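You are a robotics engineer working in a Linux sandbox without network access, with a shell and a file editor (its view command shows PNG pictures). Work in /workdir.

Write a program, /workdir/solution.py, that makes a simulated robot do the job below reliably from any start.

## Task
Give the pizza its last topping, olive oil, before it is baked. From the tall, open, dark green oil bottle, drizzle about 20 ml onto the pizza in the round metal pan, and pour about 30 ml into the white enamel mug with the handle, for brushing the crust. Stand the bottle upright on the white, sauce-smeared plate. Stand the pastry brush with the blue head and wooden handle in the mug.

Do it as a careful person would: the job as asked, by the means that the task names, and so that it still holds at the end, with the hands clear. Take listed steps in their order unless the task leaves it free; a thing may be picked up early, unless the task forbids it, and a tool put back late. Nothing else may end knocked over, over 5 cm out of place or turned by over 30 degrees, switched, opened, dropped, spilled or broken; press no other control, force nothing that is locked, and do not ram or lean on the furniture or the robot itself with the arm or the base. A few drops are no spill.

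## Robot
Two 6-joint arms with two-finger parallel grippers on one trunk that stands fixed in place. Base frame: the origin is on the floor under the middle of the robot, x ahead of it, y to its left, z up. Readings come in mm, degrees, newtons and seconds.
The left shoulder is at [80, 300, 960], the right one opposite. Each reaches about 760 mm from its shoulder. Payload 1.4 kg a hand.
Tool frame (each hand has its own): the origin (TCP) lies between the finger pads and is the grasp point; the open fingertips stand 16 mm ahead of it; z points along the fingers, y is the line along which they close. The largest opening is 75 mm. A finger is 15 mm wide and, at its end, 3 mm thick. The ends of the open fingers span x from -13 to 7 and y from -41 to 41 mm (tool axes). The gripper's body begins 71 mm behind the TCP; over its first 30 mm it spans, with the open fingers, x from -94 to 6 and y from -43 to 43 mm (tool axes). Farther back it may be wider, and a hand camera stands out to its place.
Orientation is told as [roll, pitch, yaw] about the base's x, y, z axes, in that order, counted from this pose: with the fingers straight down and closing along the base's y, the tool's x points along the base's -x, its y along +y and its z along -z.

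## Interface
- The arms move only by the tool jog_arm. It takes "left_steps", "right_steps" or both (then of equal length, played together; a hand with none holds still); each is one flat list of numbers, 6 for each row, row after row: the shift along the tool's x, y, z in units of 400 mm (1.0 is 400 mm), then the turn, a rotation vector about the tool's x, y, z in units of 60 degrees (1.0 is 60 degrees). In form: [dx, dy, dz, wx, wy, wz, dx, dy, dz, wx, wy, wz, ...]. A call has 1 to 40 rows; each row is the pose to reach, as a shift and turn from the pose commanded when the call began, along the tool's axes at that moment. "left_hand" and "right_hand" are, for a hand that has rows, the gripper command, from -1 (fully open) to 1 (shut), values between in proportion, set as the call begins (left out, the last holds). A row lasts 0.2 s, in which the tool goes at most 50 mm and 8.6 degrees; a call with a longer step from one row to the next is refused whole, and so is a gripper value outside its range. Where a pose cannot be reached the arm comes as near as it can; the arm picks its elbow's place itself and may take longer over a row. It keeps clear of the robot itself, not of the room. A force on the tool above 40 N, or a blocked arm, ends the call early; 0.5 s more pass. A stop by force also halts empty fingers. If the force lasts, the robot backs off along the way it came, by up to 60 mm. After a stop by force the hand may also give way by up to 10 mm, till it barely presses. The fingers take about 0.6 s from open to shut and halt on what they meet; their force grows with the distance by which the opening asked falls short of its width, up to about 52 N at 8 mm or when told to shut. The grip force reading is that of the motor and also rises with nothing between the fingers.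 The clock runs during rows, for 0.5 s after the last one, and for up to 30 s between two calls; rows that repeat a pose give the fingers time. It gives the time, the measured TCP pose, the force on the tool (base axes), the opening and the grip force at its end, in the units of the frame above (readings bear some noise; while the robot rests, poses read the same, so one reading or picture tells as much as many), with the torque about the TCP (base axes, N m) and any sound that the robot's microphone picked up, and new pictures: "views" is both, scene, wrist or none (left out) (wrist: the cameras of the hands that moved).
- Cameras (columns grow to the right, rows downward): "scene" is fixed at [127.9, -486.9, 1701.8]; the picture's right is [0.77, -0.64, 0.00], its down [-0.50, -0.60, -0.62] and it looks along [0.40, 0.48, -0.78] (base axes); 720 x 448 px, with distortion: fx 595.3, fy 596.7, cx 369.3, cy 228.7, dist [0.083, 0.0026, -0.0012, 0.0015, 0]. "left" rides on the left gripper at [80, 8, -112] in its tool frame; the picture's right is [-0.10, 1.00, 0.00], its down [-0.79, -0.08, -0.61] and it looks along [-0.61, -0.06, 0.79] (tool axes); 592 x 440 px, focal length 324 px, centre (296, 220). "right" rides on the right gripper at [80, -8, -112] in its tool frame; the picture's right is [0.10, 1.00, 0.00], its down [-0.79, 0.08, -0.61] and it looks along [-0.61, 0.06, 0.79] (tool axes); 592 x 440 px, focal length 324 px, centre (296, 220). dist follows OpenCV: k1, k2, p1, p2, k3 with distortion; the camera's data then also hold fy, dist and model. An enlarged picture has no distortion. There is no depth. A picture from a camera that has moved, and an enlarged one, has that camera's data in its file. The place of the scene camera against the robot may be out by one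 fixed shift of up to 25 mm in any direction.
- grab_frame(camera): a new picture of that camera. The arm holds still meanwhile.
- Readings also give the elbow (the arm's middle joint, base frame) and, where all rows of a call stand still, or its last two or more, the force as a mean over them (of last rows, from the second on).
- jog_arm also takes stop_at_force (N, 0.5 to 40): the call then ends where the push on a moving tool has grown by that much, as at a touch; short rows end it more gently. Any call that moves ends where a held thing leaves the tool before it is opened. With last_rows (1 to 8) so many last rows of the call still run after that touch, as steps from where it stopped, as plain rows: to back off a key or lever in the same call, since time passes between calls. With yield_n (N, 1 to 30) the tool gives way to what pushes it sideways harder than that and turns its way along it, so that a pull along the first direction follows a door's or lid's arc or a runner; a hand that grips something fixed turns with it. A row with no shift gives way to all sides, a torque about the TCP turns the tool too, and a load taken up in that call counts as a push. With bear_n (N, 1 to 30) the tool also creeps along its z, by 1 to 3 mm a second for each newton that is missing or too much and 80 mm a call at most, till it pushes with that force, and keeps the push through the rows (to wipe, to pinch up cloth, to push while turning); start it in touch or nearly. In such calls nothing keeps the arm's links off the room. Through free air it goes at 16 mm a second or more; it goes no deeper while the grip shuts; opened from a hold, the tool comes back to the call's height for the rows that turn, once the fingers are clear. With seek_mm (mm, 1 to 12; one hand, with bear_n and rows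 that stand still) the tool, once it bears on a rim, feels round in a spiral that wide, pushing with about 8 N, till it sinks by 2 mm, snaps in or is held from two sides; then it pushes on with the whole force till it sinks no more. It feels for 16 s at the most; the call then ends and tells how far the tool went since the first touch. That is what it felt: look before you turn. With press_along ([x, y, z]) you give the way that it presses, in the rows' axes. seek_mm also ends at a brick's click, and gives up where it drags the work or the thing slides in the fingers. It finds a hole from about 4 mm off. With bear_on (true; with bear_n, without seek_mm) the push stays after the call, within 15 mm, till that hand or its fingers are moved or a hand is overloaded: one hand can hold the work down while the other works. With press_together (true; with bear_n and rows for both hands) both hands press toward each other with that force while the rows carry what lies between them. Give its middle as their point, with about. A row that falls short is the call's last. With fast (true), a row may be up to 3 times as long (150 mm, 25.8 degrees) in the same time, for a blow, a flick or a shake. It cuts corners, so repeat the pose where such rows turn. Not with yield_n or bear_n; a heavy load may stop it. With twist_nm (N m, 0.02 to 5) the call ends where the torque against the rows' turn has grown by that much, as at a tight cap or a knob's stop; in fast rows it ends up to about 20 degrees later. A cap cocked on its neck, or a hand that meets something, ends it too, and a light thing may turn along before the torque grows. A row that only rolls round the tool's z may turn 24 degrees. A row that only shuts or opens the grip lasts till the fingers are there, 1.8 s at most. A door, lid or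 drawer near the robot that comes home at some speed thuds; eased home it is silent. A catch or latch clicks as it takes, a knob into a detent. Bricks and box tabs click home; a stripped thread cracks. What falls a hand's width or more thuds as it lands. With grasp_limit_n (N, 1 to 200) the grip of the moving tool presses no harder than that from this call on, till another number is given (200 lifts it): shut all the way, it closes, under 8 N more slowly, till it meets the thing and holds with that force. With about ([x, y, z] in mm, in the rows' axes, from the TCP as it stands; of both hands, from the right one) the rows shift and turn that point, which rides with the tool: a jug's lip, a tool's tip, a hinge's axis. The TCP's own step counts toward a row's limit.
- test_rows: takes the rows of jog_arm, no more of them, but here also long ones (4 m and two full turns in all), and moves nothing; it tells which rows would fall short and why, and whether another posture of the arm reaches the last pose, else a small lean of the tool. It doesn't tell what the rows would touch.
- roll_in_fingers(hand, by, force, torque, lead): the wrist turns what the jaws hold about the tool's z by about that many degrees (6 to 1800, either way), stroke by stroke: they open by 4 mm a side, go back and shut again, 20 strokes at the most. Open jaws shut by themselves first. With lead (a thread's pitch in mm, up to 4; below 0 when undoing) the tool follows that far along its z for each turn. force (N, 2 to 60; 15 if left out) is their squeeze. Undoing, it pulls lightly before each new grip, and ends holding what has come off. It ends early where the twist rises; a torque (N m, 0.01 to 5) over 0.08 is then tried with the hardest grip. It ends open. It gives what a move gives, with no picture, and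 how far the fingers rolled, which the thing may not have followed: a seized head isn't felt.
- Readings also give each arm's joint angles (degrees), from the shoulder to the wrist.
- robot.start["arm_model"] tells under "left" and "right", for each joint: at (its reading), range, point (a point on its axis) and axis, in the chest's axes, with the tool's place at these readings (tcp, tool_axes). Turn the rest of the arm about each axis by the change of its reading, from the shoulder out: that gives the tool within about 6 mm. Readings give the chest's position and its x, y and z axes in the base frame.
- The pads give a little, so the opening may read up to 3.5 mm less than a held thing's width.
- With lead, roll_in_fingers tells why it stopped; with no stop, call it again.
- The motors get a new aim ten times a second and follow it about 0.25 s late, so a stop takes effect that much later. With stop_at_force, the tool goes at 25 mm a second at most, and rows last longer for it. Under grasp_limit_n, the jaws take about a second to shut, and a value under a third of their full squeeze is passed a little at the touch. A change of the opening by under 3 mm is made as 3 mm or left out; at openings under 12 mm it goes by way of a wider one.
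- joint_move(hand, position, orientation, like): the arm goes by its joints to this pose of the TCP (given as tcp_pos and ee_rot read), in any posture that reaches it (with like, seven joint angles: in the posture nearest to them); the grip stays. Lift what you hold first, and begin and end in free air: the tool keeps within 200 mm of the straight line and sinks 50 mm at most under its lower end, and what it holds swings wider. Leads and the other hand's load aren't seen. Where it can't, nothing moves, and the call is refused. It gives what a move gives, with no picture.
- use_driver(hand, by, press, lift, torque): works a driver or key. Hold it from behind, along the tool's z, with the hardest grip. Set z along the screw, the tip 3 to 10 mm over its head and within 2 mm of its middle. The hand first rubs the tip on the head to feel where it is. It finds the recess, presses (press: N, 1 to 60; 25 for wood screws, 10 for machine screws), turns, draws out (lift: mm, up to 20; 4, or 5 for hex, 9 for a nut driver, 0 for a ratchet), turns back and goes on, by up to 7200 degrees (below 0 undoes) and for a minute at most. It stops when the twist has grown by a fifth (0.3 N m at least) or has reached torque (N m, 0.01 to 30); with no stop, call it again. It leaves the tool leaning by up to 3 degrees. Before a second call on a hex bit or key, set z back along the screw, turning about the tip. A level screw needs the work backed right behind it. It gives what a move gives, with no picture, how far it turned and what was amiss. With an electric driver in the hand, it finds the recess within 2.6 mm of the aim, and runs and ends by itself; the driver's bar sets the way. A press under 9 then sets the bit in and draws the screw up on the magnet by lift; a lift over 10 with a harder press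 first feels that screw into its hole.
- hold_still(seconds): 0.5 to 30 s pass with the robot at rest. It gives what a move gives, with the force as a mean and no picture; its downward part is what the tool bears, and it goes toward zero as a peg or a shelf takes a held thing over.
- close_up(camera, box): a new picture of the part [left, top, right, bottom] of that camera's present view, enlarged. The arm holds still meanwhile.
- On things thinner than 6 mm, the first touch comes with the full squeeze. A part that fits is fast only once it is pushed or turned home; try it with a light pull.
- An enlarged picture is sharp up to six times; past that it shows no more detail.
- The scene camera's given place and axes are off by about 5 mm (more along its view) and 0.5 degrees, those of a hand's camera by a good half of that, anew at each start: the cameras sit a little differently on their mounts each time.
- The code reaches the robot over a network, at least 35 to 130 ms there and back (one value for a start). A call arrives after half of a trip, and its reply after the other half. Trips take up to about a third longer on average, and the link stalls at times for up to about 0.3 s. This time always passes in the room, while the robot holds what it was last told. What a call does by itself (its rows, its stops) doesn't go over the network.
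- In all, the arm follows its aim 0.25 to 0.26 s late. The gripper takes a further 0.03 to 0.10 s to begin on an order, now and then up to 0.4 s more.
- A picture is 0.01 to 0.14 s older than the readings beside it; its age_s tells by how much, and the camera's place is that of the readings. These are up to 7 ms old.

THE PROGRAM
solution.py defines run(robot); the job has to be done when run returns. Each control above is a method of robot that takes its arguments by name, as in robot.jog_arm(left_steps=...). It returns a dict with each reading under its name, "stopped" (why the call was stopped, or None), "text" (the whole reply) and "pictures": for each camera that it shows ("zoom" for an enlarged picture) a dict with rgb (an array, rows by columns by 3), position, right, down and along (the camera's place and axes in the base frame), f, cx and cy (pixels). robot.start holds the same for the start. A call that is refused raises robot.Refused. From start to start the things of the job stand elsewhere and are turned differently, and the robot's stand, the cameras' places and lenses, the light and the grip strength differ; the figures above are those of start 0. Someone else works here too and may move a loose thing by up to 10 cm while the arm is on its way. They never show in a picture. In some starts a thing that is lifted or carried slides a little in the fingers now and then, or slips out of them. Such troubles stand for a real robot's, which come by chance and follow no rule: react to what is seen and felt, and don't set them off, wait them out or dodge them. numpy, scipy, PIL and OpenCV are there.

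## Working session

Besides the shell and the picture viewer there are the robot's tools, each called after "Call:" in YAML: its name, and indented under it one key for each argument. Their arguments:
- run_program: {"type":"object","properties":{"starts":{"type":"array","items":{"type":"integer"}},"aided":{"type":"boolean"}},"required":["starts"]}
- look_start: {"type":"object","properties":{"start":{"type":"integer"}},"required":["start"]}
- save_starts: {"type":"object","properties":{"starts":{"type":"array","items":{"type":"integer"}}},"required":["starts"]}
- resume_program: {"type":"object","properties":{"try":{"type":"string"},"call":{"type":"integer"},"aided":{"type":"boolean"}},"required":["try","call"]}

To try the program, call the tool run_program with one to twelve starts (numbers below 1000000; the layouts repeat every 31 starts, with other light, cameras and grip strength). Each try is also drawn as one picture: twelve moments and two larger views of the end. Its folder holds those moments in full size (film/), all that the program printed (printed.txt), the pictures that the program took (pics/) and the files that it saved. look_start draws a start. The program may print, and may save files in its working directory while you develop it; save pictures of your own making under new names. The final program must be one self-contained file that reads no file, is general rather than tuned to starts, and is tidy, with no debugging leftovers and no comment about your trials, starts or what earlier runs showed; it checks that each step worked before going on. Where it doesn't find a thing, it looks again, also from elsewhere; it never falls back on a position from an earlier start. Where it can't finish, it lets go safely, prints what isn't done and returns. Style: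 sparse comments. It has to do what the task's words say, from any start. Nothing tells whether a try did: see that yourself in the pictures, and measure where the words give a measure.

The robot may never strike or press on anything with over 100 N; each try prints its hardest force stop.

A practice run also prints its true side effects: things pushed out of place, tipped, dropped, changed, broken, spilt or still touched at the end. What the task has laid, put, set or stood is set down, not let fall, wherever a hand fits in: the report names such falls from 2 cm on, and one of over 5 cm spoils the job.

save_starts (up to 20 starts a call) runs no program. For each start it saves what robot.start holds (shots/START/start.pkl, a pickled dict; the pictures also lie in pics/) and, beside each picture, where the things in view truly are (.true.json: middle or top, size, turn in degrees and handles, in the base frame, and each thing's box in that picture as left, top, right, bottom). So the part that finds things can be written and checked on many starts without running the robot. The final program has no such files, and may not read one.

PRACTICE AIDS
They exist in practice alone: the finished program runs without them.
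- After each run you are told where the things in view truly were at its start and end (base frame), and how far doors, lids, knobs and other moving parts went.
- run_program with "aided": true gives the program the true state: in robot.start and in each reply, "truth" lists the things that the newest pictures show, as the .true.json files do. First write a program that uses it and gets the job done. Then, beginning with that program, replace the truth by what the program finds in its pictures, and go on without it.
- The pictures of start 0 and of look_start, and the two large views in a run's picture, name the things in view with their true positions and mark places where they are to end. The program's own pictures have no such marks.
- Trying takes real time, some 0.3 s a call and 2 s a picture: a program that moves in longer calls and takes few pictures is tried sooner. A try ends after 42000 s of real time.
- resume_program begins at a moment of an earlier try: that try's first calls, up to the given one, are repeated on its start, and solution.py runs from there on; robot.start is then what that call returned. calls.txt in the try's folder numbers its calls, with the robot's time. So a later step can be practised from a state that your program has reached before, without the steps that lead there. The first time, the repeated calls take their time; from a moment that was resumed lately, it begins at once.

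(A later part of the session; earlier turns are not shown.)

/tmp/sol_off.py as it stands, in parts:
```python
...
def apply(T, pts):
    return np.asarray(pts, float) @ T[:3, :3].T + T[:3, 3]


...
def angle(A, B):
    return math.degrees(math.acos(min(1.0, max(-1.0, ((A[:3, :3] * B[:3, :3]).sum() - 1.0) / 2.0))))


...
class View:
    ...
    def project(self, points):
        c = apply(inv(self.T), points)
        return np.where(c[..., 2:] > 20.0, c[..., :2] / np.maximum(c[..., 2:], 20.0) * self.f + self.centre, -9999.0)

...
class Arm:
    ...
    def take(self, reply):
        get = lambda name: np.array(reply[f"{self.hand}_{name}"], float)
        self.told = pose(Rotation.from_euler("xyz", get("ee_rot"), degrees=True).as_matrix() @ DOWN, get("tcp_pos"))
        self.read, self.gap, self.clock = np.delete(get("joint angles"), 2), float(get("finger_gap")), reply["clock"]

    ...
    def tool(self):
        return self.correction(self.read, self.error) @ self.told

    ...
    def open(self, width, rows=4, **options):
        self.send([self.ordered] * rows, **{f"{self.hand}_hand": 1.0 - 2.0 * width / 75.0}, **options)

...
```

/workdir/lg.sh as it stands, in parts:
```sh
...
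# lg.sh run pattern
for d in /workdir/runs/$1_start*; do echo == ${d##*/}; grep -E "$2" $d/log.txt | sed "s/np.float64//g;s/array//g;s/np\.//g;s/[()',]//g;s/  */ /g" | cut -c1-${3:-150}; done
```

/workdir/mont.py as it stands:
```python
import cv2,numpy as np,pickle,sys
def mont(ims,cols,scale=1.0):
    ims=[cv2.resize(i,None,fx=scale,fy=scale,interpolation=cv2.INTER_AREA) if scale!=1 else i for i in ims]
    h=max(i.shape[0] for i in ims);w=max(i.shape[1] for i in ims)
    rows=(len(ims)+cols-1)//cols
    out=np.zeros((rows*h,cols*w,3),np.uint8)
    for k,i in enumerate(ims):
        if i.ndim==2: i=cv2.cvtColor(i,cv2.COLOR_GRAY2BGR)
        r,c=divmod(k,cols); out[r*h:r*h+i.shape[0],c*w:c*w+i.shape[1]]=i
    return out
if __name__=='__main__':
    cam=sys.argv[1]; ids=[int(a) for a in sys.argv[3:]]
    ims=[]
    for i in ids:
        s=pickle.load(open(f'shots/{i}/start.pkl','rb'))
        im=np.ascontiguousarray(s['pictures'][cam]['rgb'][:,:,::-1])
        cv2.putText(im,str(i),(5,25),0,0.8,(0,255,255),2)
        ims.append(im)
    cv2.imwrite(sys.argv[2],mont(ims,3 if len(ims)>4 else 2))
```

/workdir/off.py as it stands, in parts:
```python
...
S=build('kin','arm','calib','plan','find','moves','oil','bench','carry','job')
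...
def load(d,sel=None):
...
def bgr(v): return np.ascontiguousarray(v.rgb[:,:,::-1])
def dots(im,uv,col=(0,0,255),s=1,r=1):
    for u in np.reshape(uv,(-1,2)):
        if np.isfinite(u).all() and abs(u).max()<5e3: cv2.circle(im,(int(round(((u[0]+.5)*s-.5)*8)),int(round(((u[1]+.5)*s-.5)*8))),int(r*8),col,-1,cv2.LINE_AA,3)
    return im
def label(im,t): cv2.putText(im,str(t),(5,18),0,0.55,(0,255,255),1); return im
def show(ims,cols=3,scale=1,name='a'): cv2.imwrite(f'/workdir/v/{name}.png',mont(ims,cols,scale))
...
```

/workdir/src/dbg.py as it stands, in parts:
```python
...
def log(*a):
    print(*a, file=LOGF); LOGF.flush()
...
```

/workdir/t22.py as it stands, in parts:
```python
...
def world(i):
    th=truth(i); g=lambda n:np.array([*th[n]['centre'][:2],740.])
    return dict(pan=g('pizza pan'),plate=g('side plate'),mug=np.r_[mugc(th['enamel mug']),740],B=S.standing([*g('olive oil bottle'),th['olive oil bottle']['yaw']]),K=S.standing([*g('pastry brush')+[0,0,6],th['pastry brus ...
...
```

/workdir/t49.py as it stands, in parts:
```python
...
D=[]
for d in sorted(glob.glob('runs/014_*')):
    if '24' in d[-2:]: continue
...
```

```bash
cd /workdir; python t38.py; grep -E "^PASS" runs/013_start1/log.txt runs/013_start19/log.txt runs/013_start0/log.txt runs/013_start20/log.txt| cut -c1-150; cat src/x7.py
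```

```text
free [3.37 2.6  0.   0.38] [ 1.22  0.04 -0.02 -0.06  0.04] rms 0.68 [np.float64(-0.3), np.float64(1.4), np.float64(-0.7), np.float64(-0.9), np.float64(-0.8), np.float64(0.2), np.float64(1.9), np.float64(-0.0), np.float64(-2.1), np.float64(0.4), np.float64(0.3), np.float64(-2.2), np.float64(1.5), np.float64(0.1), np.float64(-0.1), np.float64(0.2), np.float64(-1.6), np.float64(0.9)]
  T 2 0.6 [(4, np.float64(2.3), np.float64(10.3)), (9, np.float64(2.6), np.float64(15.7)), (18, np.float64(3.1), np.float64(21.5))]
  T 1 0.6 [(4, np.float64(2.7), np.float64(8.5)), (9, np.float64(3.2), np.float64(13.4)), (18, np.float64(3.7), np.float64(18.9))]
  T 0.4 0.6 [(4, np.float64(3.5), np.float64(7.4)), (9, np.float64(4.0), np.float64(11.9)), (18, np.float64(4.7), np.float64(17.2))]
  T 0.4 0.2 [(4, np.float64(4.2), np.float64(6.9)), (9, np.float64(4.7), np.float64(11.2)), (18, np.float64(5.4), np.float64(16.3))]
  T 0 0.2 [(4, np.float64(5.9), np.float64(6.6)), (9, np.float64(6.5), np.float64(10.7)), (18, np.float64(7.2), np.float64(15.6))]
V0=0 [0.08 4.84 0.   0.41] [ 0.    0.04 -0.01 -0.06  0.04] rms 0.66 [np.float64(-0.0), np.float64(1.2), np.float64(-0.9), np.float64(-0.7), np.float64(-0.7), np.float64(-0.1), np.float64(1.6), np.float64(0.6), np.float64(-2.2), np.float64(0.5), np.float64(0.1), np.float64(-2.4), np.float64(1.8), np.float64(0.2), np.float64(-0.3), np.float64(-0.0), np.float64(-1.0), np.float64(1.0)]
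n1.5 [5.77 1.5  4.5  0.  ] [ 1.42  0.04 -0.02 -0.07  0.05] rms 0.83 [np.float64(-0.4), np.float64(2.1), np.float64(-0.0), np.float64(-2.3), np.float64(-0.7), np.float64(0.7), np.float64(2.4), np.float64(-1.2), np.float64(-1.8), np.float64(0.6), np.float64(0.6), np.float64(-1.9), np.float64(-0.5), np.float64(-0.3), np.float64(0.4), np.float64(0.7), np.float64(-2.7), np.float64(1.0)]
n2.5 [1.   2.5  5.28 0.  ] [ 0.35  0.03 -0.02 -0.07  0.06] rms 0.76 [np.float64(-0.3), np.float64(1.9), np.float64(-0.2), np.float64(-2.4), np.float64(-0.8), np.float64(0.4), np.float64(2.1), np.float64(-0.4), np.float64(-1.8), np.float64(0.7), np.float64(0.6), np.float64(-1.9), np.float64(-0.5), np.float64(-0.2), np.float64(0.1), np.float64(0.4), np.float64(-2.0), np.float64(1.2)]
  T 2 0.6 [(4, np.float64(2.2), np.float64(11.8)), (9, np.float64(2.6), np.float64(14.3)), (18, np.float64(3.1), np.float64(17.8))]
  T 1 0.6 [(4, np.float64(2.7), np.float64(9.9)), (9, np.float64(3.1), np.float64(12.3)), (18, np.float64(3.8), np.float64(15.7))]
  T 0.4 0.6 [(4, np.float64(3.3), np.float64(8.6)), (9, np.float64(3.8), np.float64(10.9)), (18, np.float64(4.6), np.float64(14.2))]
  T 0.4 0.2 [(4, np.float64(3.6), np.float64(7.7)), (9, np.float64(4.2), np.float64(9.8)), (18, np.float64(5.0), np.float64(12.8))]
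  T 0 0.2 [(4, np.float64(5.2), np.float64(7.1)), (9, np.float64(5.8), np.float64(9.2)), (18, np.float64(6.6), np.float64(12.2))]
n2.5 V0=0 [3.75 2.5  0.   0.38] [ 1.26  0.04 -0.02 -0.06  0.04] rms 0.68 [np.float64(-0.2), np.float64(1.4), np.float64(-0.7), np.float64(-1.0), np.float64(-0.8), np.float64(0.3), np.float64(2.0), np.float64(-0.1), np.float64(-2.1), np.float64(0.4), np.float64(0.3), np.float64(-2.2), np.float64(1.4), np.float64(0.1), np.float64(-0.0), np.float64(0.3), np.float64(-1.7), np.float64(0.8)]
runs/013_start1/log.txt:PASS pan True spin -75 V 413.0 onset 83.90 over -1.0 T 1.0 late 0.90 -> 0.8
runs/013_start1/log.txt:PASS pan True spin -75 V 412.2 onset 83.92 over 2.5 T 1.0 late 0.68 -> 2.3
runs/013_start1/log.txt:PASS pan True spin -75 V 409.9 onset 83.98 over 3.5 T 1.0 late 0.69 -> 11.5
runs/013_start1/log.txt:PASS pan True spin -75 V 398.4 onset 84.29 over 3.5 T 1.0 late 0.84 -> 13.6
runs/013_start1/log.txt:PASS pan True spin -75 V 384.8 onset 84.65 over 3.5 T 2.0 late 0.81 -> 26.6
runs/013_start1/log.txt:PASS mug True spin -60 V 358.2 onset 85.47 over 2.5 T 1.0 late 0.53 -> 3.2
runs/013_start1/log.txt:PASS mug True spin -60 V 355.1 onset 85.55 over 3.5 T 1.0 late 0.50 -> 13.7
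runs/013_start1/log.txt:PASS mug True spin -60 V 341.3 onset 85.89 over 3.5 T 1.0 late 0.48 -> 12.0
runs/013_start1/log.txt:PASS mug True spin -60 V 329.3 onset 86.18 over 4.5 T 0.6 late 0.48 -> 22.8
runs/013_start1/log.txt:PASS mug True spin -60 V 306.5 onset 86.74 over 3.0 T 3.0 late 0.38 -> 24.3
runs/013_start19/log.txt:PASS pan True spin -75 V 489.4 onset 81.65 over -1.0 T 1.0 late 0.57 -> 1.3
runs/013_start19/log.txt:PASS pan True spin -75 V 488.1 onset 81.69 over 2.5 T 1.0 late 0.80 -> 2.3
runs/013_start19/log.txt:PASS pan True spin -75 V 485.9 onset 81.77 over 3.5 T 1.0 late 0.84 -> 14.4
runs/013_start19/log.txt:PASS pan True spin -75 V 471.4 onset 82.24 over 3.5 T 1.0 late 1.00 -> 16.9
runs/013_start19/log.txt:PASS pan True spin -75 V 454.5 onset 82.74 over 3.5 T 2.0 late 0.99 -> 26.8
runs/013_start19/log.txt:PASS mug True spin -60 V 427.7 onset 83.66 over 2.5 T 1.0 late 0.38 -> 2.0
runs/013_start19/log.txt:PASS mug True spin -60 V 425.7 onset 83.72 over 3.5 T 1.0 late 0.69 -> 13.0
runs/013_start19/log.txt:PASS mug True spin -60 V 412.7 onset 84.08 over 3.5 T 1.0 late 0.61 -> 12.7
runs/013_start19/log.txt:PASS mug True spin -60 V 400.0 onset 84.41 over 4.5 T 0.6 late 0.79 -> 23.2
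runs/013_start19/log.txt:PASS mug True spin -60 V 376.8 onset 85.01 over 3.0 T 3.0 late 0.60 -> 19.8
runs/013_start0/log.txt:PASS pan True spin -75 V 432.4 onset 83.36 over -1.0 T 1.0 late 1.04 -> 0.8
runs/013_start0/log.txt:PASS pan True spin -75 V 431.7 onset 83.38 over 2.5 T 1.0 late 1.00 -> 3.9
runs/013_start0/log.txt:PASS pan True spin -75 V 427.8 onset 83.49 over 3.5 T 1.0 late 1.35 -> 22.3
runs/013_start0/log.txt:PASS pan True spin -75 V 405.6 onset 84.10 over 3.5 T 1.0 late 1.36 -> 17.7
runs/013_start0/log.txt:PASS pan True spin -75 V 387.8 onset 84.57 over 3.5 T 2.0 late 0.93 -> 20.5
runs/013_start0/log.txt:PASS mug True spin -60 V 367.3 onset 85.25 over 2.5 T 1.0 late 0.69 -> 1.5
runs/013_start0/log.txt:PASS mug True spin -60 V 365.8 onset 85.28 over 3.5 T 1.0 late 0.93 -> -1.2
runs/013_start20/log.txt:PASS pan True spin -60 V 365.0 onset 85.30 over -1.0 T 1.0 late 0.91 -> 0.1
runs/013_start20/log.txt:PASS pan True spin -60 V 364.9 onset 85.31 over 2.5 T 1.0 late 0.75 -> -0.1
runs/013_start20/log.txt:PASS pan True spin -60 V 365.0 onset 85.31 over 3.5 T 1.0 late 1.26 -> 20.5


def run(robot):
    robot = Spy(robot); job = Job(robot)
    try:
        job.survey(); log('table', job.table, {n: pz(T) for n, T in job.at.items()})
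        job.take_bottle(); REC['arm'] = job.holder; V = volume_under(UP, job.gauge())
        for name, tests in (('pan', ((-1.0, 1.0), (2.5, 1.0), (3.5, 1.0), (3.5, 1.0), (3.5, 2.0))), ('mug', ((2.5, 1.0), (3.5, 1.0), (3.5, 1.0), (4.5, 0.6), (3.0, 3.0)))):
            way, at = job.tipping(name, V), job.at[name]
            for n, (over, seconds) in enumerate(tests):
                job.hover(job.holder, name, lambda: way); tip = way[1][1]
                on = onset_tilt(V, tip.spin)
                ok = job.pour(name, tip, at, on + over, seconds, (0, 1, -1, .5, -.5)[n])
                W = volume_under(UP, job.gauge())
                log('PASS', name, ok, 'spin %d V %.1f onset %.2f over %.1f T %.1f late %.2f -> %.1f' % (tip.spin, V, on, over, seconds, job.late, V - W)); job.holder.weight -= 0.009 * (V - W); V = W
        job.put_bottle()
        eye = job.arms[0]; job.watch(eye, job.sight('mug'), (55.0, 5.0), (250.0, 30.0)); eye.look(job.sight('mug') - 40 * UP, 2.0)
        job.put_brush()
        for a in job.arms: job.travel(a, REST)
    except Failure as e:
        print('FAIL', e)
    finally:
        dump(job.arms)
```

```bash
cd /workdir; cat > t51.py <<'E'
import numpy as np,itertools
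rng=np.random.default_rng(0); N=40000
et=lambda a:1.6+(np.maximum(a,.8)/3.1)**(1/2.3)
def sim(first,share,lastmax,under,stop,g1,g2,noise):
    r=np.random.default_rng(1); s=r.normal(-.03,.2,N); bias=np.zeros(N); out=[]; n=np.zeros(N); g0=r.normal(0,.6,N)
    for v,D in (('pan',20.),('mug',30.)):
        off=s+r.normal(0,.2,N); tot=np.zeros(N); meas=np.zeros(N); k=0; gl=g0.copy()
        for k in range(9):
            w=D-meas; go=w>stop*(D/20)**.5
            aim=np.where(w<lastmax,w-under,w*(first if (k==0 and v=='pan') else share))
            ex=et(aim)+bias; e=r.standard_t(5,N)*noise*.8
            a=3.1*np.maximum(ex-off-e-1.6,0)**2.3*go; tot+=a; gl=np.where(go,r.normal(0,.6,N),gl); m=np.where(go,tot+gl-g0,meas); am=m-meas; meas=m; n+=go
            bias=np.where(go,bias+(g1 if k==0 else g2)*(ex-et(am)-bias),bias)
        g0=gl; out.append(tot/D-1)
    e=np.maximum(abs(out[0]),abs(out[1])); return (e>.15).mean(),(e>.2).mean(),(e>.3).mean(),n.mean(),np.mean(out[0]),np.mean(out[1])
for noise in (.15,.3):
    print('now',np.round(sim(.37,.52,9.5,0,2.5,.6,.6,noise),3))
R=[]
for p in itertools.product((.37,.45),(.45,.55),(5,7,9.5),(0,1,2),(2,2.5,3),(.7,),(.4,)):
    a,b=sim(*p,.15),sim(*p,.3); m=(np.array(a)+b)/2; R.append((m[1]+m[2]+.3*m[0]+.015*m[3],p,np.round(a,3),np.round(b,3)))
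for r in sorted(R,key=lambda r:r[0])[:10]: print(*r)
E
python t51.py
```

```text
now [0.21  0.104 0.031 5.729 0.033 0.016]
now [0.452 0.326 0.181 5.56  0.096 0.06 ]
0.26249924999999996 (0.37, 0.45, 5, 2, 2, 0.7, 0.4) [ 4.700e-02  1.100e-02  4.000e-03  8.415e+00 -4.900e-02 -3.500e-02] [2.01e-01 1.26e-01 6.70e-02 7.70e+00 1.30e-02 6.00e-03]
0.2645136875 (0.37, 0.45, 5, 2, 2.5, 0.7, 0.4) [ 9.100e-02  1.500e-02  4.000e-03  7.745e+00 -6.300e-02 -4.800e-02] [ 2.250e-01  1.260e-01  6.600e-02  7.167e+00 -1.000e-03 -5.000e-03]
0.26963824999999997 (0.45, 0.45, 5, 2, 2, 0.7, 0.4) [ 5.200e-02  1.500e-02  6.000e-03  8.148e+00 -4.600e-02 -3.600e-02] [2.07e-01 1.34e-01 7.30e-02 7.44e+00 1.80e-02 6.00e-03]
0.2716606875 (0.45, 0.45, 5, 2, 2.5, 0.7, 0.4) [ 9.300e-02  1.800e-02  6.000e-03  7.484e+00 -6.000e-02 -4.800e-02] [ 2.310e-01  1.340e-01  7.200e-02  6.911e+00  5.000e-03 -5.000e-03]
0.2736626875 (0.37, 0.45, 7, 2, 2, 0.7, 0.4) [ 4.90e-02  1.40e-02  5.00e-03  7.94e+00 -4.20e-02 -3.00e-02] [0.223 0.141 0.075 7.391 0.021 0.012]
0.274503875 (0.37, 0.45, 7, 2, 2.5, 0.7, 0.4) [ 8.600e-02  1.700e-02  5.000e-03  7.366e+00 -5.400e-02 -4.100e-02] [2.440e-01 1.400e-01 7.400e-02 6.911e+00 8.000e-03 2.000e-03]
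0.280489625 (0.45, 0.45, 7, 2, 2, 0.7, 0.4) [ 5.500e-02  1.700e-02  6.000e-03  7.681e+00 -3.900e-02 -3.000e-02] [0.229 0.149 0.081 7.137 0.027 0.012]
0.28123175 (0.45, 0.45, 7, 2, 2.5, 0.7, 0.4) [ 9.000e-02  2.100e-02  6.000e-03  7.108e+00 -5.100e-02 -4.100e-02] [2.480e-01 1.480e-01 8.000e-02 6.664e+00 1.400e-02 2.000e-03]
0.285132375 (0.37, 0.45, 5, 2, 3, 0.7, 0.4) [ 1.670e-01  2.800e-02  4.000e-03  7.225e+00 -7.600e-02 -6.100e-02] [ 0.275  0.132  0.064  6.738 -0.014 -0.017]
0.285366875 (0.37, 0.45, 5, 1, 2.5, 0.7, 0.4) [ 8.300e-02  1.900e-02  5.000e-03  7.463e+00 -3.600e-02 -3.300e-02] [0.253 0.152 0.078 6.936 0.021 0.007]
```

```bash
cd /workdir; ls runs/014_start19/pics | sed -n 36,46p; grep -n "close_up\|grab_frame" runs/014_start19/calls.txt | sed -n 34,42p; sed -n 104,114p runs/014_start19/calls.txt | cut -c1-120; python - <<'E'
from off import *
import glob
fs=sorted(glob.glob('runs/014_start19/pics/*.png'))
i=[k for k,f in enumerate(fs) if 'scene' in f and '000_' not in f][0]
ims=[cv2.imread(f) for f in fs[i-2:i+1]]; ims[2]=cv2.resize(ims[2],(592,440)); show(ims,3,1)
E
```

```text
043_right.png
045_right.json
045_right.png
048_right.json
048_right.png
050_right.json
050_right.png
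056_right.json
056_right.png
057_left.json
057_left.png
96:96 238.1 s grab_frame
102:102 259.4 s close_up
105:105 264.9 s grab_frame
107:107 272.2 s grab_frame
109:109 274.9 s close_up
110:110 274.9 s grab_frame
116:116 291.2 s close_up
119:119 296.7 s grab_frame
121:121 304.0 s grab_frame
104 264.8 s jog_arm
105 264.9 s grab_frame
106 272.2 s jog_arm
107 272.2 s grab_frame
108 274.9 s jog_arm
109 274.9 s close_up
110 274.9 s grab_frame
111 278.1 s jog_arm
112 284.5 s jog_arm
113 287.5 s jog_arm
114 289.4 s jog_arm
```

View /workdir/v/a.png

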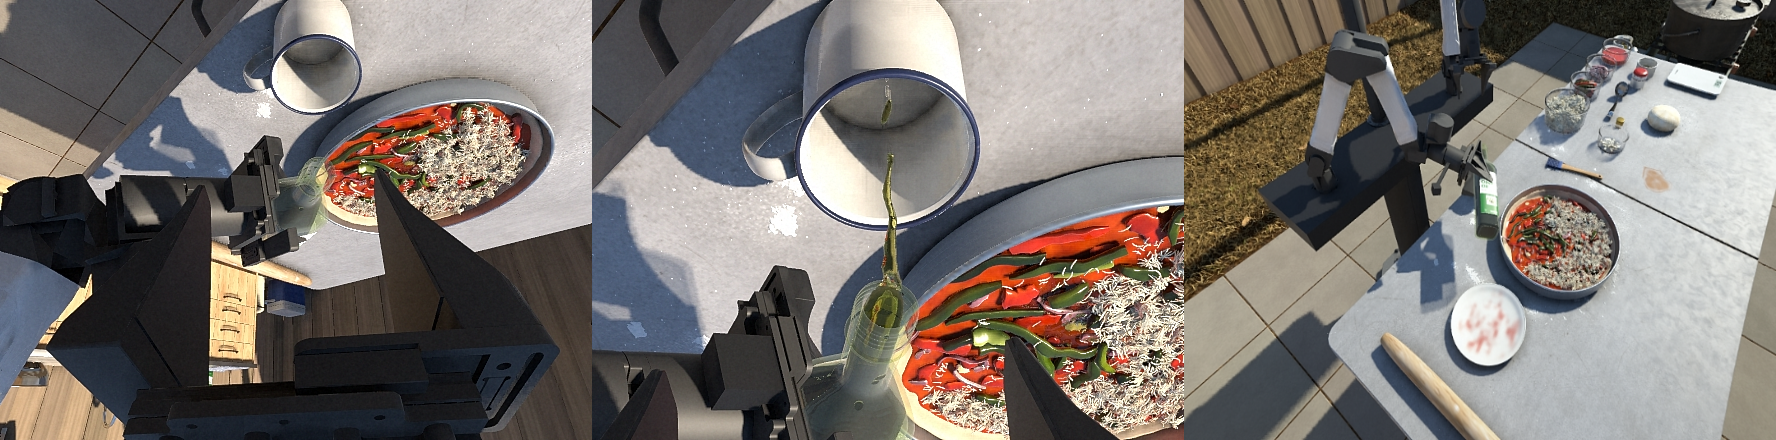

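```bash
cd /workdir; grep -n "survey\|recognise ('brush\|pick\|shift\|set_down" runs/014_start5/log.txt | sed "s/np.float64//g;s/array//g;s/[()',]//g;s/  */ /g" | cut -c1-230 | head -30; n=$(grep -n "recognise ('brush" runs/014_start5/log.txt | sed -n 2p | cut -d: -f1); sed -n "$n,+22p" runs/014_start5/log.txt | sed "s/np.float64//g;s/array//g;s/[()',]//g;s/  */ /g" | cut -c1-130; for s in 19 20; do n=$(grep -n "recognise ('brush" runs/014_start$s/log.txt | sed -n 2p | cut -d: -f1); echo; sed -n "$n,+12p" runs/014_start$s/log.txt | sed "s/np.float64//g;s/array//g;s/[()',]//g;s/  */ /g" | cut -c1-130; done
```

```text
7:recognise brush [ 591.3 326.1 750.9 -131.8] n18 c40 cpu2.4
8:survey 744.8854820931532 {pan: [739.8 1.6 744.7 0. ] plate: [ 728.4 -327.9 745. 0. ] mug: [420. 62.5 744.9 0. ] bottle: [ 445.8 -250.3 745.6 -178.5] brush: [ 591.3 326.1 750.9 -131.8]} n18 c40 cpu37.3
23:pick right bottle True 62.2 n24 c60 cpu2.0
91:set_down bottle [ 740. -334. 754. 177.6] [[744.0 -324.0 890.0] -179.0 0] n48 c154 cpu0.1
99:recognise brush [ 596.8 327.8 750.9 -132. ] n51 c162 cpu0.1
103:recognise brush [ 597.1 328.1 750.9 -132. ] n52 c167 cpu0.1
113:recognise brush [ 603.9 320.6 750.9 -131.8] n53 c177 cpu0.4
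114:pick left brush False 75.0 n53 c177 cpu0.8
115:shift brush True n53 c177 cpu4.2
117:recognise brush [ 604.9 321.7 750.9 -131.8] n54 c179 cpu0.1
121:recognise brush [ 605.5 321.7 750.9 -131.8] n55 c184 cpu0.1
131:recognise brush [ 610.8 315.5 750.9 -131. ] n56 c194 cpu0.4
132:pick left brush False 75.0 n56 c194 cpu0.7
133:shift brush True n56 c194 cpu3.7
135:recognise brush [ 615.1 314.8 750.9 -131.2] n57 c196 cpu0.1
139:recognise brush [ 615.2 315.2 750.9 -131.2] n58 c200 cpu0.1
149:recognise brush [ 617.8 314. 750.9 -133. ] n59 c210 cpu0.4
150:pick left brush False 75.0 n59 c210 cpu0.8
151:shift brush True n59 c210 cpu3.9
153:recognise brush [ 622.9 313.4 750.9 -133.2] n60 c212 cpu0.1
157:recognise brush [ 623.9 314. 750.9 -133.2] n61 c217 cpu0.1
163:pick left brush True 20.4 n61 c222 cpu0.4
172:set_down brush [ 587.8 254. 750.9 -103. ] [[581.0 261.0 746.0] -101.0 0] n61 c233 cpu0.1
173:shift brush True n61 c233 cpu4.4
175:recognise brush [ 587.3 249.3 750.9 -101.5] n62 c236 cpu0.1
179:recognise brush [ 586.1 248. 750.9 -101.8] n63 c238 cpu0.1
189:recognise brush [ 593. 251.9 750.9 -103. ] n64 c248 cpu0.3
190:pick left brush False 75.0 n64 c248 cpu0.8
192:recognise brush [ 596.4 254.5 750.9 -103. ] n65 c250 cpu0.1
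196:recognise brush [ 597.5 256.9 750.9 -102.5] n66 c256 cpu0.1
recognise brush [ 596.8 327.8 750.9 -132. ] n51 c162 cpu0.1
glide left 451.7 [577.4 318.9 803.7] [-1.2 -0.1 -2.2] n51 c163 cpu0.0
settle left 454.6 [576.9 318.7 801. ] [-0.7 0.1 0.5] n51 c166 cpu0.0
find_brush [ 597.1 328.1 750.9 -132. ] 0.89 n52 c167 cpu0.1
recognise brush [ 597.1 328.1 750.9 -132. ] n52 c167 cpu0.1
open left 456.4 44.0 [1. 0.2 2.3] n52 c168 cpu0.0
glide left 458.2 [580.2 319.5 761.9] [3.5 0. 1. ] n52 c169 cpu0.0
glide left 459.4 [579.3 319.5 761.9] [ 4.3 0.1 -7. ] n52 c170 cpu0.0
glide left 460.6 [579.3 319.5 761.7] [ 4.3 0.1 -12.8] n52 c171 cpu0.0
open left 462.5 0.0 [ -2.9 -1.6 -14.8] n52 c172 cpu0.0
open left 464.5 44.0 [ -3.7 -1.7 -13.1] n52 c173 cpu0.0
open left 468.4 75.0 [ 3.3 -1.7 3.3] n52 c175 cpu0.0
watch left True [-6. 36.6 50. 77.4 84.3 45.6] n52 c176 cpu0.0
find_brush [ 603.9 320.6 750.9 -131.8] 0.88 n53 c177 cpu0.4
recognise brush [ 603.9 320.6 750.9 -131.8] n53 c177 cpu0.4
pick left brush False 75.0 n53 c177 cpu0.8
shift brush True n53 c177 cpu4.2
find_brush [ 604.9 321.7 750.9 -131.8] 0.92 n54 c179 cpu0.1
recognise brush [ 604.9 321.7 750.9 -131.8] n54 c179 cpu0.1
glide left 479.1 [581.4 315.1 799.6] [ 2.9 -2.4 1.9] n54 c180 cpu0.0
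settle left 482.1 [584.5 313. 800.8] [-0.1 -0.3 0.7] n54 c183 cpu0.0
find_brush [ 605.5 321.7 750.9 -131.8] 0.9 n55 c184 cpu0.1
recognise brush [ 605.5 321.7 750.9 -131.8] n55 c184 cpu0.1

recognise brush [ 586.7 358. 749.5 -164.5] n53 c174 cpu0.1
glide left 452.4 [562.3 351.7 796.5] [4.6 0.9 2.8] n53 c175 cpu0.0
settle left 456.2 [567.1 352.7 797.3] [-0.2 -0.1 2. ] n53 c179 cpu0.0
find_brush [ 587.5 358. 749.5 -164.5] 0.83 n54 c180 cpu0.1
recognise brush [ 587.5 358. 749.5 -164.5] n54 c180 cpu0.1
open left 457.9 44.0 [ 0.3 -0.2 -0.9] n54 c181 cpu0.0
glide left 459.7 [578.7 354. 769.7] [-6. -0.1 -9.7] n54 c182 cpu0.0
glide left 460.8 [574.3 353.4 756.8] [-1.6 0.5 -4.8] n54 c183 cpu0.0
glide left 462.0 [575.7 353.6 754.8] [-3. 0.3 -8.8] n54 c184 cpu0.0
glide left 463.2 [576. 353.7 754.6] [ -3.3 0.2 -14.6] n54 c185 cpu0.0
open left 465.1 20.4 [ -2.6 -1.7 -14.3] n54 c186 cpu0.0
pick left brush True 20.4 n54 c186 cpu0.4
glide left 467.3 [575.4 355.4 775. ] [-0.1 0.5 -0.6] n54 c187 cpu0.0

recognise brush [479.5 341.4 745.2 27.7] n58 c205 cpu0.1
glide left 522.6 [420. 310.6 795.6] [ 0.2 -0.4 -0.4] n58 c206 cpu0.0
settle left 522.6 [420. 310.6 795.6] [ 0.2 -0.4 -0.4] n58 c206 cpu0.0
find_brush [483.3 343.9 745.2 28.5] 0.86 n59 c207 cpu0.1
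recognise brush [483.3 343.9 745.2 28.5] n59 c207 cpu0.1
open left 524.4 44.0 [ 1.1 -0.5 1.3] n59 c208 cpu0.0
glide left 526.2 [421.5 312.3 754.2] [ 2.9 -0.4 0.9] n59 c209 cpu0.0
glide left 527.4 [421.1 313. 750.1] [ 3.3 -1.1 -2.9] n59 c210 cpu0.0
glide left 528.5 [421.2 312.7 750. ] [ 3.2 -0.7 -8.8] n59 c211 cpu0.0
glide left 529.8 [421.2 312.8 749.6] [ 3.2 -0.9 -14.4] n59 c212 cpu0.0
open left 531.7 16.5 [ 1.9 -0.8 -14.6] n59 c213 cpu0.0
pick left brush True 16.5 n59 c213 cpu0.3
watch right True [ 69.7 21.7 77.1 61.6 118.8 95.8] n59 c215 cpu0.2
```

```bash
cd /workdir; python - <<'E'
from t22 import *
for d in sorted(glob.glob('runs/01[2-4]_*')):
    if not os.path.exists(d+'/rec.pkl'): continue
    rec=pickle.load(open(d+'/rec.pkl','rb')); print(d[5:],'L',rec['error']['left'],'\n           R',rec['error']['right'])
E
python - <<'E'
import pickle,numpy as np
for s in (0,5,19,20,24,26):
    st=pickle.load(open(f'/workdir/shots/{s}/start.pkl','rb')); print(s,st['chest position'],np.round(st['chest axes'],3).tolist())
E
```

```text
012_start0 L [-0.  -0.3 -0.2 -4.6 -1.8  1.3 -0.2 -0.1 -0.1 -0.5  2.5 -2.3 -4.4 -2.1  0.8] 
           R [-0.1 -0.  -0.1 -0.8  1.2 -1.9 -0.  -0.  -0.1  0.6  2.3  4.1  4.5  2.1 -0.8]
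012_start1 L [ 0.1 -0.5 -0.4 -2.4 -2.6  2.   0.3 -0.   0.  -1.4  5.   4.4 -8.   2.2 -0.3] 
           R [-0.1 -0.3 -0.1  3.9  1.7  1.8 -0.1  0.  -0.   2.   1.4 -1.8  8.2 -2.3  0.3]
012_start19 L [ 0.2 -0.2  0.2  2.6  0.2 -2.8 -0.2  0.3  0.2  1.5  1.6  1.4 -1.9 -0.3 -0.7] 
           R [ 0.1  0.   0.   3.8  0.8  1.  -0.1 -0.2 -0.1 -1.4  1.9  1.3  1.7  0.3  0.7]
012_start20 L [-0.3  0.1  0.2  0.1  0.2  2.7 -0.1 -0.1 -0.2  1.  -0.2 -2.1 -0.8  1.2 -0.9] 
           R [-0.4 -0.1 -0.1 -0.  -2.4  0.8 -0.  -0.1 -0.1  0.1  2.7 -0.2  0.3 -1.1  0.8]
013_start0 L [-0.  -0.3 -0.1 -4.7 -1.8  1.3 -0.2 -0.2 -0.1 -0.3  2.5 -2.1 -4.3 -2.5  0.7] 
           R [-0.1  0.  -0.1 -0.7  1.3 -1.8 -0.  -0.1 -0.1  0.5  1.8  3.7  4.6  2.5 -0.7]
013_start1 L [ 0.  -0.5 -0.3 -2.4 -2.6  1.9  0.3 -0.1 -0.  -0.8  4.8  4.3 -7.8  1.6 -0. ] 
           R [-0.2 -0.3 -0.1  3.8  1.7  1.8 -0.1  0.  -0.   1.9  2.  -1.6  8.1 -1.7  0. ]
013_start19 L [ 0.2 -0.4  0.2  2.7  0.2 -2.9 -0.2  0.2  0.1  1.9  1.   1.6 -1.4 -0.7 -1. ] 
           R [ 0.1  0.1 -0.   3.8  0.9  1.1 -0.1 -0.2 -0.1 -1.   2.   1.   1.3  0.6  1. ]
013_start20 L [-0.3  0.2  0.2  0.1  0.2  2.6 -0.1 -0.1 -0.2  0.9 -0.3 -1.9 -0.9  1.6 -0.9] 
           R [-0.4 -0.  -0.1 -0.1 -2.5  0.8 -0.  -0.1 -0.1  0.1  2.4 -0.   0.3 -1.6  0.9]
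014_start0 L [ 0.  -0.3 -0.1 -4.6 -1.8  1.4 -0.2 -0.1 -0.1 -0.5  2.8 -2.2 -4.8 -2.4  0.8] 
           R [-0.1 -0.1 -0.  -0.7  1.3 -1.9 -0.  -0.1 -0.1  0.6  2.   3.6  4.8  2.3 -0.8]
014_start19 L [ 0.2 -0.3  0.2  2.7  0.2 -2.9 -0.2  0.2  0.2  2.   1.4  1.4 -1.8 -0.5 -0.6] 
           R [ 0.1  0.1 -0.   3.8  0.8  1.  -0.1 -0.2 -0.1 -0.8  2.5  1.2  1.5  0.5  0.6]
014_start20 L [-0.4  0.2  0.2  0.   0.2  2.6 -0.1 -0.1 -0.2  1.3 -0.3 -1.5 -0.8  1.5 -0.8] 
           R [-0.4  0.  -0.1 -0.1 -2.5  0.8  0.  -0.1 -0.1 -0.   2.9 -0.   0.2 -1.5  0.8]
014_start24 L [ 0.   0.4  0.1  3.2  0.8 -3.2 -0.3 -0.1  0.  -2.6  2.7 -1.9  1.5 -0.8  0.3] 
           R [ 0.1 -0.4  0.   1.4 -0.4  3.7 -0.1 -0.  -0.1  2.1 -0.3 -4.  -1.8  0.8 -0.3]
014_start26 L [ 0.2 -0.2  0.1 -0.1  1.4  2.1 -0.3 -0.1 -0.  -0.8 -1.3  1.  -1.3 -0.4 -1.7] 
           R [ 0.1  0.1 -0.2  1.6  1.4  3.2  0.  -0.3 -0.2 -0.8  2.3 -5.2  0.9  0.5  1.7]
014_start5 L [  0.3  -0.3  -0.6  -4.8  -1.5  -2.1   0.4   0.3   0.3  -1.7   3.    1.5 -16.4  -0.    1. ] 
           R [-0.2 -0.1  0.1  5.   1.2  0.4 -0.3  0.   0.  -0.2  1.3 -0.7 16.7 -0.  -1. ]
0 [-0.2, 0.0, 959.9] [[1.0, 0.0, 0.0], [0.0, 1.0, 0.0], [0.0, 0.0, 1.0]]
5 [0.0, -0.0, 960.0] [[1.0, 0.0, 0.0], [0.0, 1.0, 0.0], [0.0, 0.0, 1.0]]
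19 [-0.0, -0.1, 960.0] [[1.0, 0.0, 0.0], [-0.0, 1.0, 0.0], [0.0, 0.0, 1.0]]
20 [-0.0, -0.2, 960.0] [[1.0, 0.0, 0.0], [-0.0, 1.0, 0.0], [0.0, 0.0, 1.0]]
24 [-0.0, 0.0, 960.0] [[1.0, 0.0, 0.0], [0.0, 1.0, 0.0], [0.0, 0.0, 1.0]]
26 [0.0, -0.1, 960.0] [[1.0, 0.0, 0.0], [0.0, 1.0, 0.0], [0.0, 0.0, 1.0]]
```

```bash
cd /workdir; python - <<'E'
from off import *
rec,A,V=load('runs/014_start5'); a=A[0]
C=rec['calls']
for c in (168,170,171,221,246,247):
    r=C[c][2]; a.take(r); T=a.tool(); tr=[(t['centre'],t['yaw']) for t in r.get('truth') or () if 'brush' in t['name']]
    print(c,C[c][0],'gap',a.gap,'tcp',T[:3,3],'z',T[:3,2].round(2).tolist(),'y',T[:3,1].round(2).tolist(),'F',r['left_ft_force'],'q',a.read,tr)
ims=[]
for n,c in ((51,170),(54,188),(62,246)):
    v=V[n]; im=bgr(v); a.take(C[c][2]); T=a.tool(); g=a.gap/2
    dots(im,v.project(S.apply(T,[[x,s*g,16] for x in(-13,-3,7) for s in(-1,1)])),r=2.5); ims.append(label(im,n))
show(ims,3,1)
E
```

```text
168 jog_arm gap 44.0 tcp [580.2 319.5 761.9] z [0.35, 0.02, -0.94] y [-0.72, 0.64, -0.25] F [-5.7, -1.9, 0.7] q [-5.9 59.7 66.8 38.1 90.7 46.7] [([591.0, 334.0, 746.0], -132.0)]
170 jog_arm gap 44.0 tcp [579.3 319.5 761.7] z [0.35, 0.02, -0.94] y [-0.72, 0.64, -0.26] F [-3.3, -0.2, 6.9] q [-6.  59.6 67.1 37.9 90.6 46.8] [([591.0, 334.0, 746.0], -132.0)]
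171 jog_arm gap 0.0 tcp [586.5 321.2 763.7] z [0.38, 0.01, -0.92] y [-0.71, 0.64, -0.29] F [-3.7, -0.7, 6.7] q [-6.3 59.5 67.2 35.9 89.8 46.6] [([598.0, 331.0, 746.0], -131.0)]
221 jog_arm gap 20.4 tcp [610.8 305.1 759.2] z [0.37, 0.02, -0.93] y [-0.7, 0.66, -0.26] F [-6.5, -0.2, 5.3] q [-4.1 67.6 51.8 44.1 91.2 47. ] [([616.0, 322.0, 746.0], -133.0)]
246 jog_arm gap 75.0 tcp [ 487.1  221.7 1007. ] z [0.27, -0.06, -0.96] y [-0.74, 0.62, -0.25] F [4.8, 0.5, 1.3] q [ 4.2 32.  58.7 78.2 89.1 57.9] [([590.0, 262.0, 746.0], -103.0)]Traceback (most recent call last):
  File "<stdin>", line 5, in <module>
  File "/tmp/sol_off.py", line 216, in take
    self.told = pose(Rotation.from_euler("xyz", get("ee_rot"), degrees=True).as_matrix() @ DOWN, get("tcp_pos"))
                                                ~~~^^^^^^^^^^
  File "/tmp/sol_off.py", line 215, in <lambda>
    get = lambda name: np.array(reply[f"{self.hand}_{name}"], float)
                                ~~~~~^^^^^^^^^^^^^^^^^^^^^^^
KeyError: 'left_ee_rot'
```

View /workdir/v/a.png

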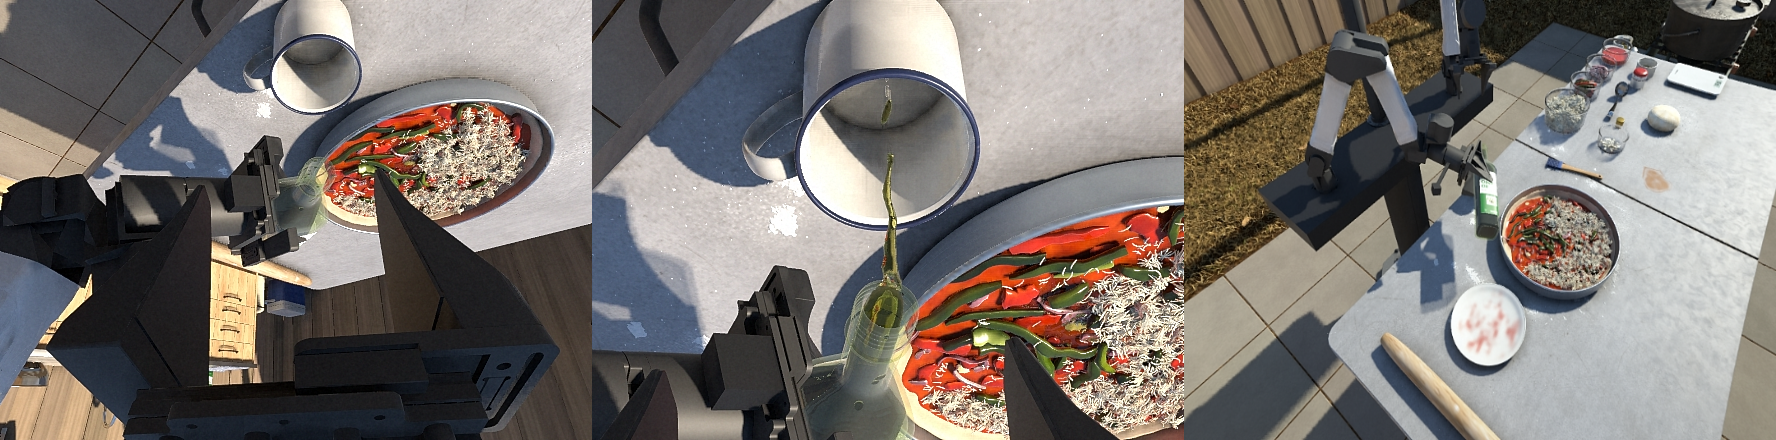

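```bash
cd /workdir; python - <<'E'
from t22 import *
import re
for d in sorted(glob.glob('runs/014_*')):
    st=int(d.split('start')[1]); w=world(st); l=[x for x in open(d+'/log.txt') if x.startswith('survey')][0]
    P=np.array([[float(v) for v in m.replace(',',' ').split()] for m in re.findall(r'array\(\[([^\]]*)\]',l)])
    rec=pickle.load(open(d+'/rec.pkl','rb')); th={t['name']:t for t in rec['truth0']}
    T=np.array([w['pan'][:2],w['plate'][:2],w['mug'][:2],w['B'][:2,3],w['K'][:2,3]])
    a,b=P[:,:2]-P[:,:2].mean(0),T-T.mean(0); z=(a@[1,1j]*np.conj(b@[1,1j])).sum()/(abs(b@[1,1j])**2).sum()
    print(st,'table %.1f'%float(re.search(r'\d+\.\d+',l.replace('float64',''))[0]),'rot %.2f scale %.4f'%(np.degrees(np.angle(z)),abs(z)),'shift',P[:,:2].mean(0)-T.mean(0),'res',(P[:,:2]-T).round().tolist(),'baseR',rec['error']['right'][12:])
E
python - <<'E'
import pickle,numpy as np
for s in (0,1,5,19):
    st=pickle.load(open(f'/workdir/shots/{s}/start.pkl','rb')); m=st['arm_model']
    print(s,[ (h,m[h]['joints'][0]['point'] if 'joints' in m[h] else list(m[h])) for h in m if h in('left','right')], st['left_tcp_pos'],st['right_tcp_pos'])
E
```

```text
0 table 740.7 rot -0.24 scale 0.9971 shift [ 7.4 -7.2] res [[8.0, -7.0], [6.0, -8.0], [8.0, -7.0], [6.0, -6.0], [9.0, -9.0]] baseR [ 4.8  2.3 -0.8]
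19 table 743.5 rot 0.30 scale 0.9974 shift [-16.2   0.9] res [[-16.0, 3.0], [-16.0, 1.0], [-16.0, -0.0], [-15.0, 1.0], [-19.0, -1.0]] baseR [1.5 0.5 0.6]
20 table 739.2 rot 0.52 scale 0.9982 shift [-1.6  4.3] res [[-3.0, 7.0], [-0.0, 5.0], [-1.0, 3.0], [1.0, 3.0], [-5.0, 3.0]] baseR [ 0.2 -1.5  0.8]
24 table 741.8 rot 0.52 scale 0.9971 shift [-11.7   5.4] res [[-12.0, 8.0], [-10.0, 6.0], [-12.0, 4.0], [-9.0, 5.0], [-16.0, 4.0]] baseR [-1.8  0.8 -0.3]
26 table 738.4 rot 0.04 scale 0.9987 shift [-3.1 -0.2] res [[-4.0, 2.0], [-3.0, -0.0], [-2.0, -1.0], [-3.0, 0.0], [-2.0, -2.0]] baseR [0.9 0.5 1.7]
5 table 744.9 rot -0.39 scale 0.9960 shift [-1.7 -5.2] res [[-1.0, -5.0], [-5.0, -6.0], [-1.0, -4.0], [-2.0, -3.0], [0.0, -8.0]] baseR [16.7 -0.  -1. ]
0 [('left', ['at', 'range', 'point', 'axis', 'slides', 'tcp', 'tool_axes']), ('right', ['at', 'range', 'point', 'axis', 'slides', 'tcp', 'tool_axes'])] [304.6, 301.6, 1030.6] [250.6, -472.2, 1029.9]
1 [('left', ['at', 'range', 'point', 'axis', 'slides', 'tcp', 'tool_axes']), ('right', ['at', 'range', 'point', 'axis', 'slides', 'tcp', 'tool_axes'])] [316.6, 232.8, 1030.9] [399.0, -302.6, 884.7]
5 [('left', ['at', 'range', 'point', 'axis', 'slides', 'tcp', 'tool_axes']), ('right', ['at', 'range', 'point', 'axis', 'slides', 'tcp', 'tool_axes'])] [242.8, 121.7, 1032.1] [257.4, -468.2, 1028.5]
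19 [('left', ['at', 'range', 'point', 'axis', 'slides', 'tcp', 'tool_axes']), ('right', ['at', 'range', 'point', 'axis', 'slides', 'tcp', 'tool_axes'])] [290.8, 165.8, 1031.4] [264.6, -453.9, 1031.4]
```

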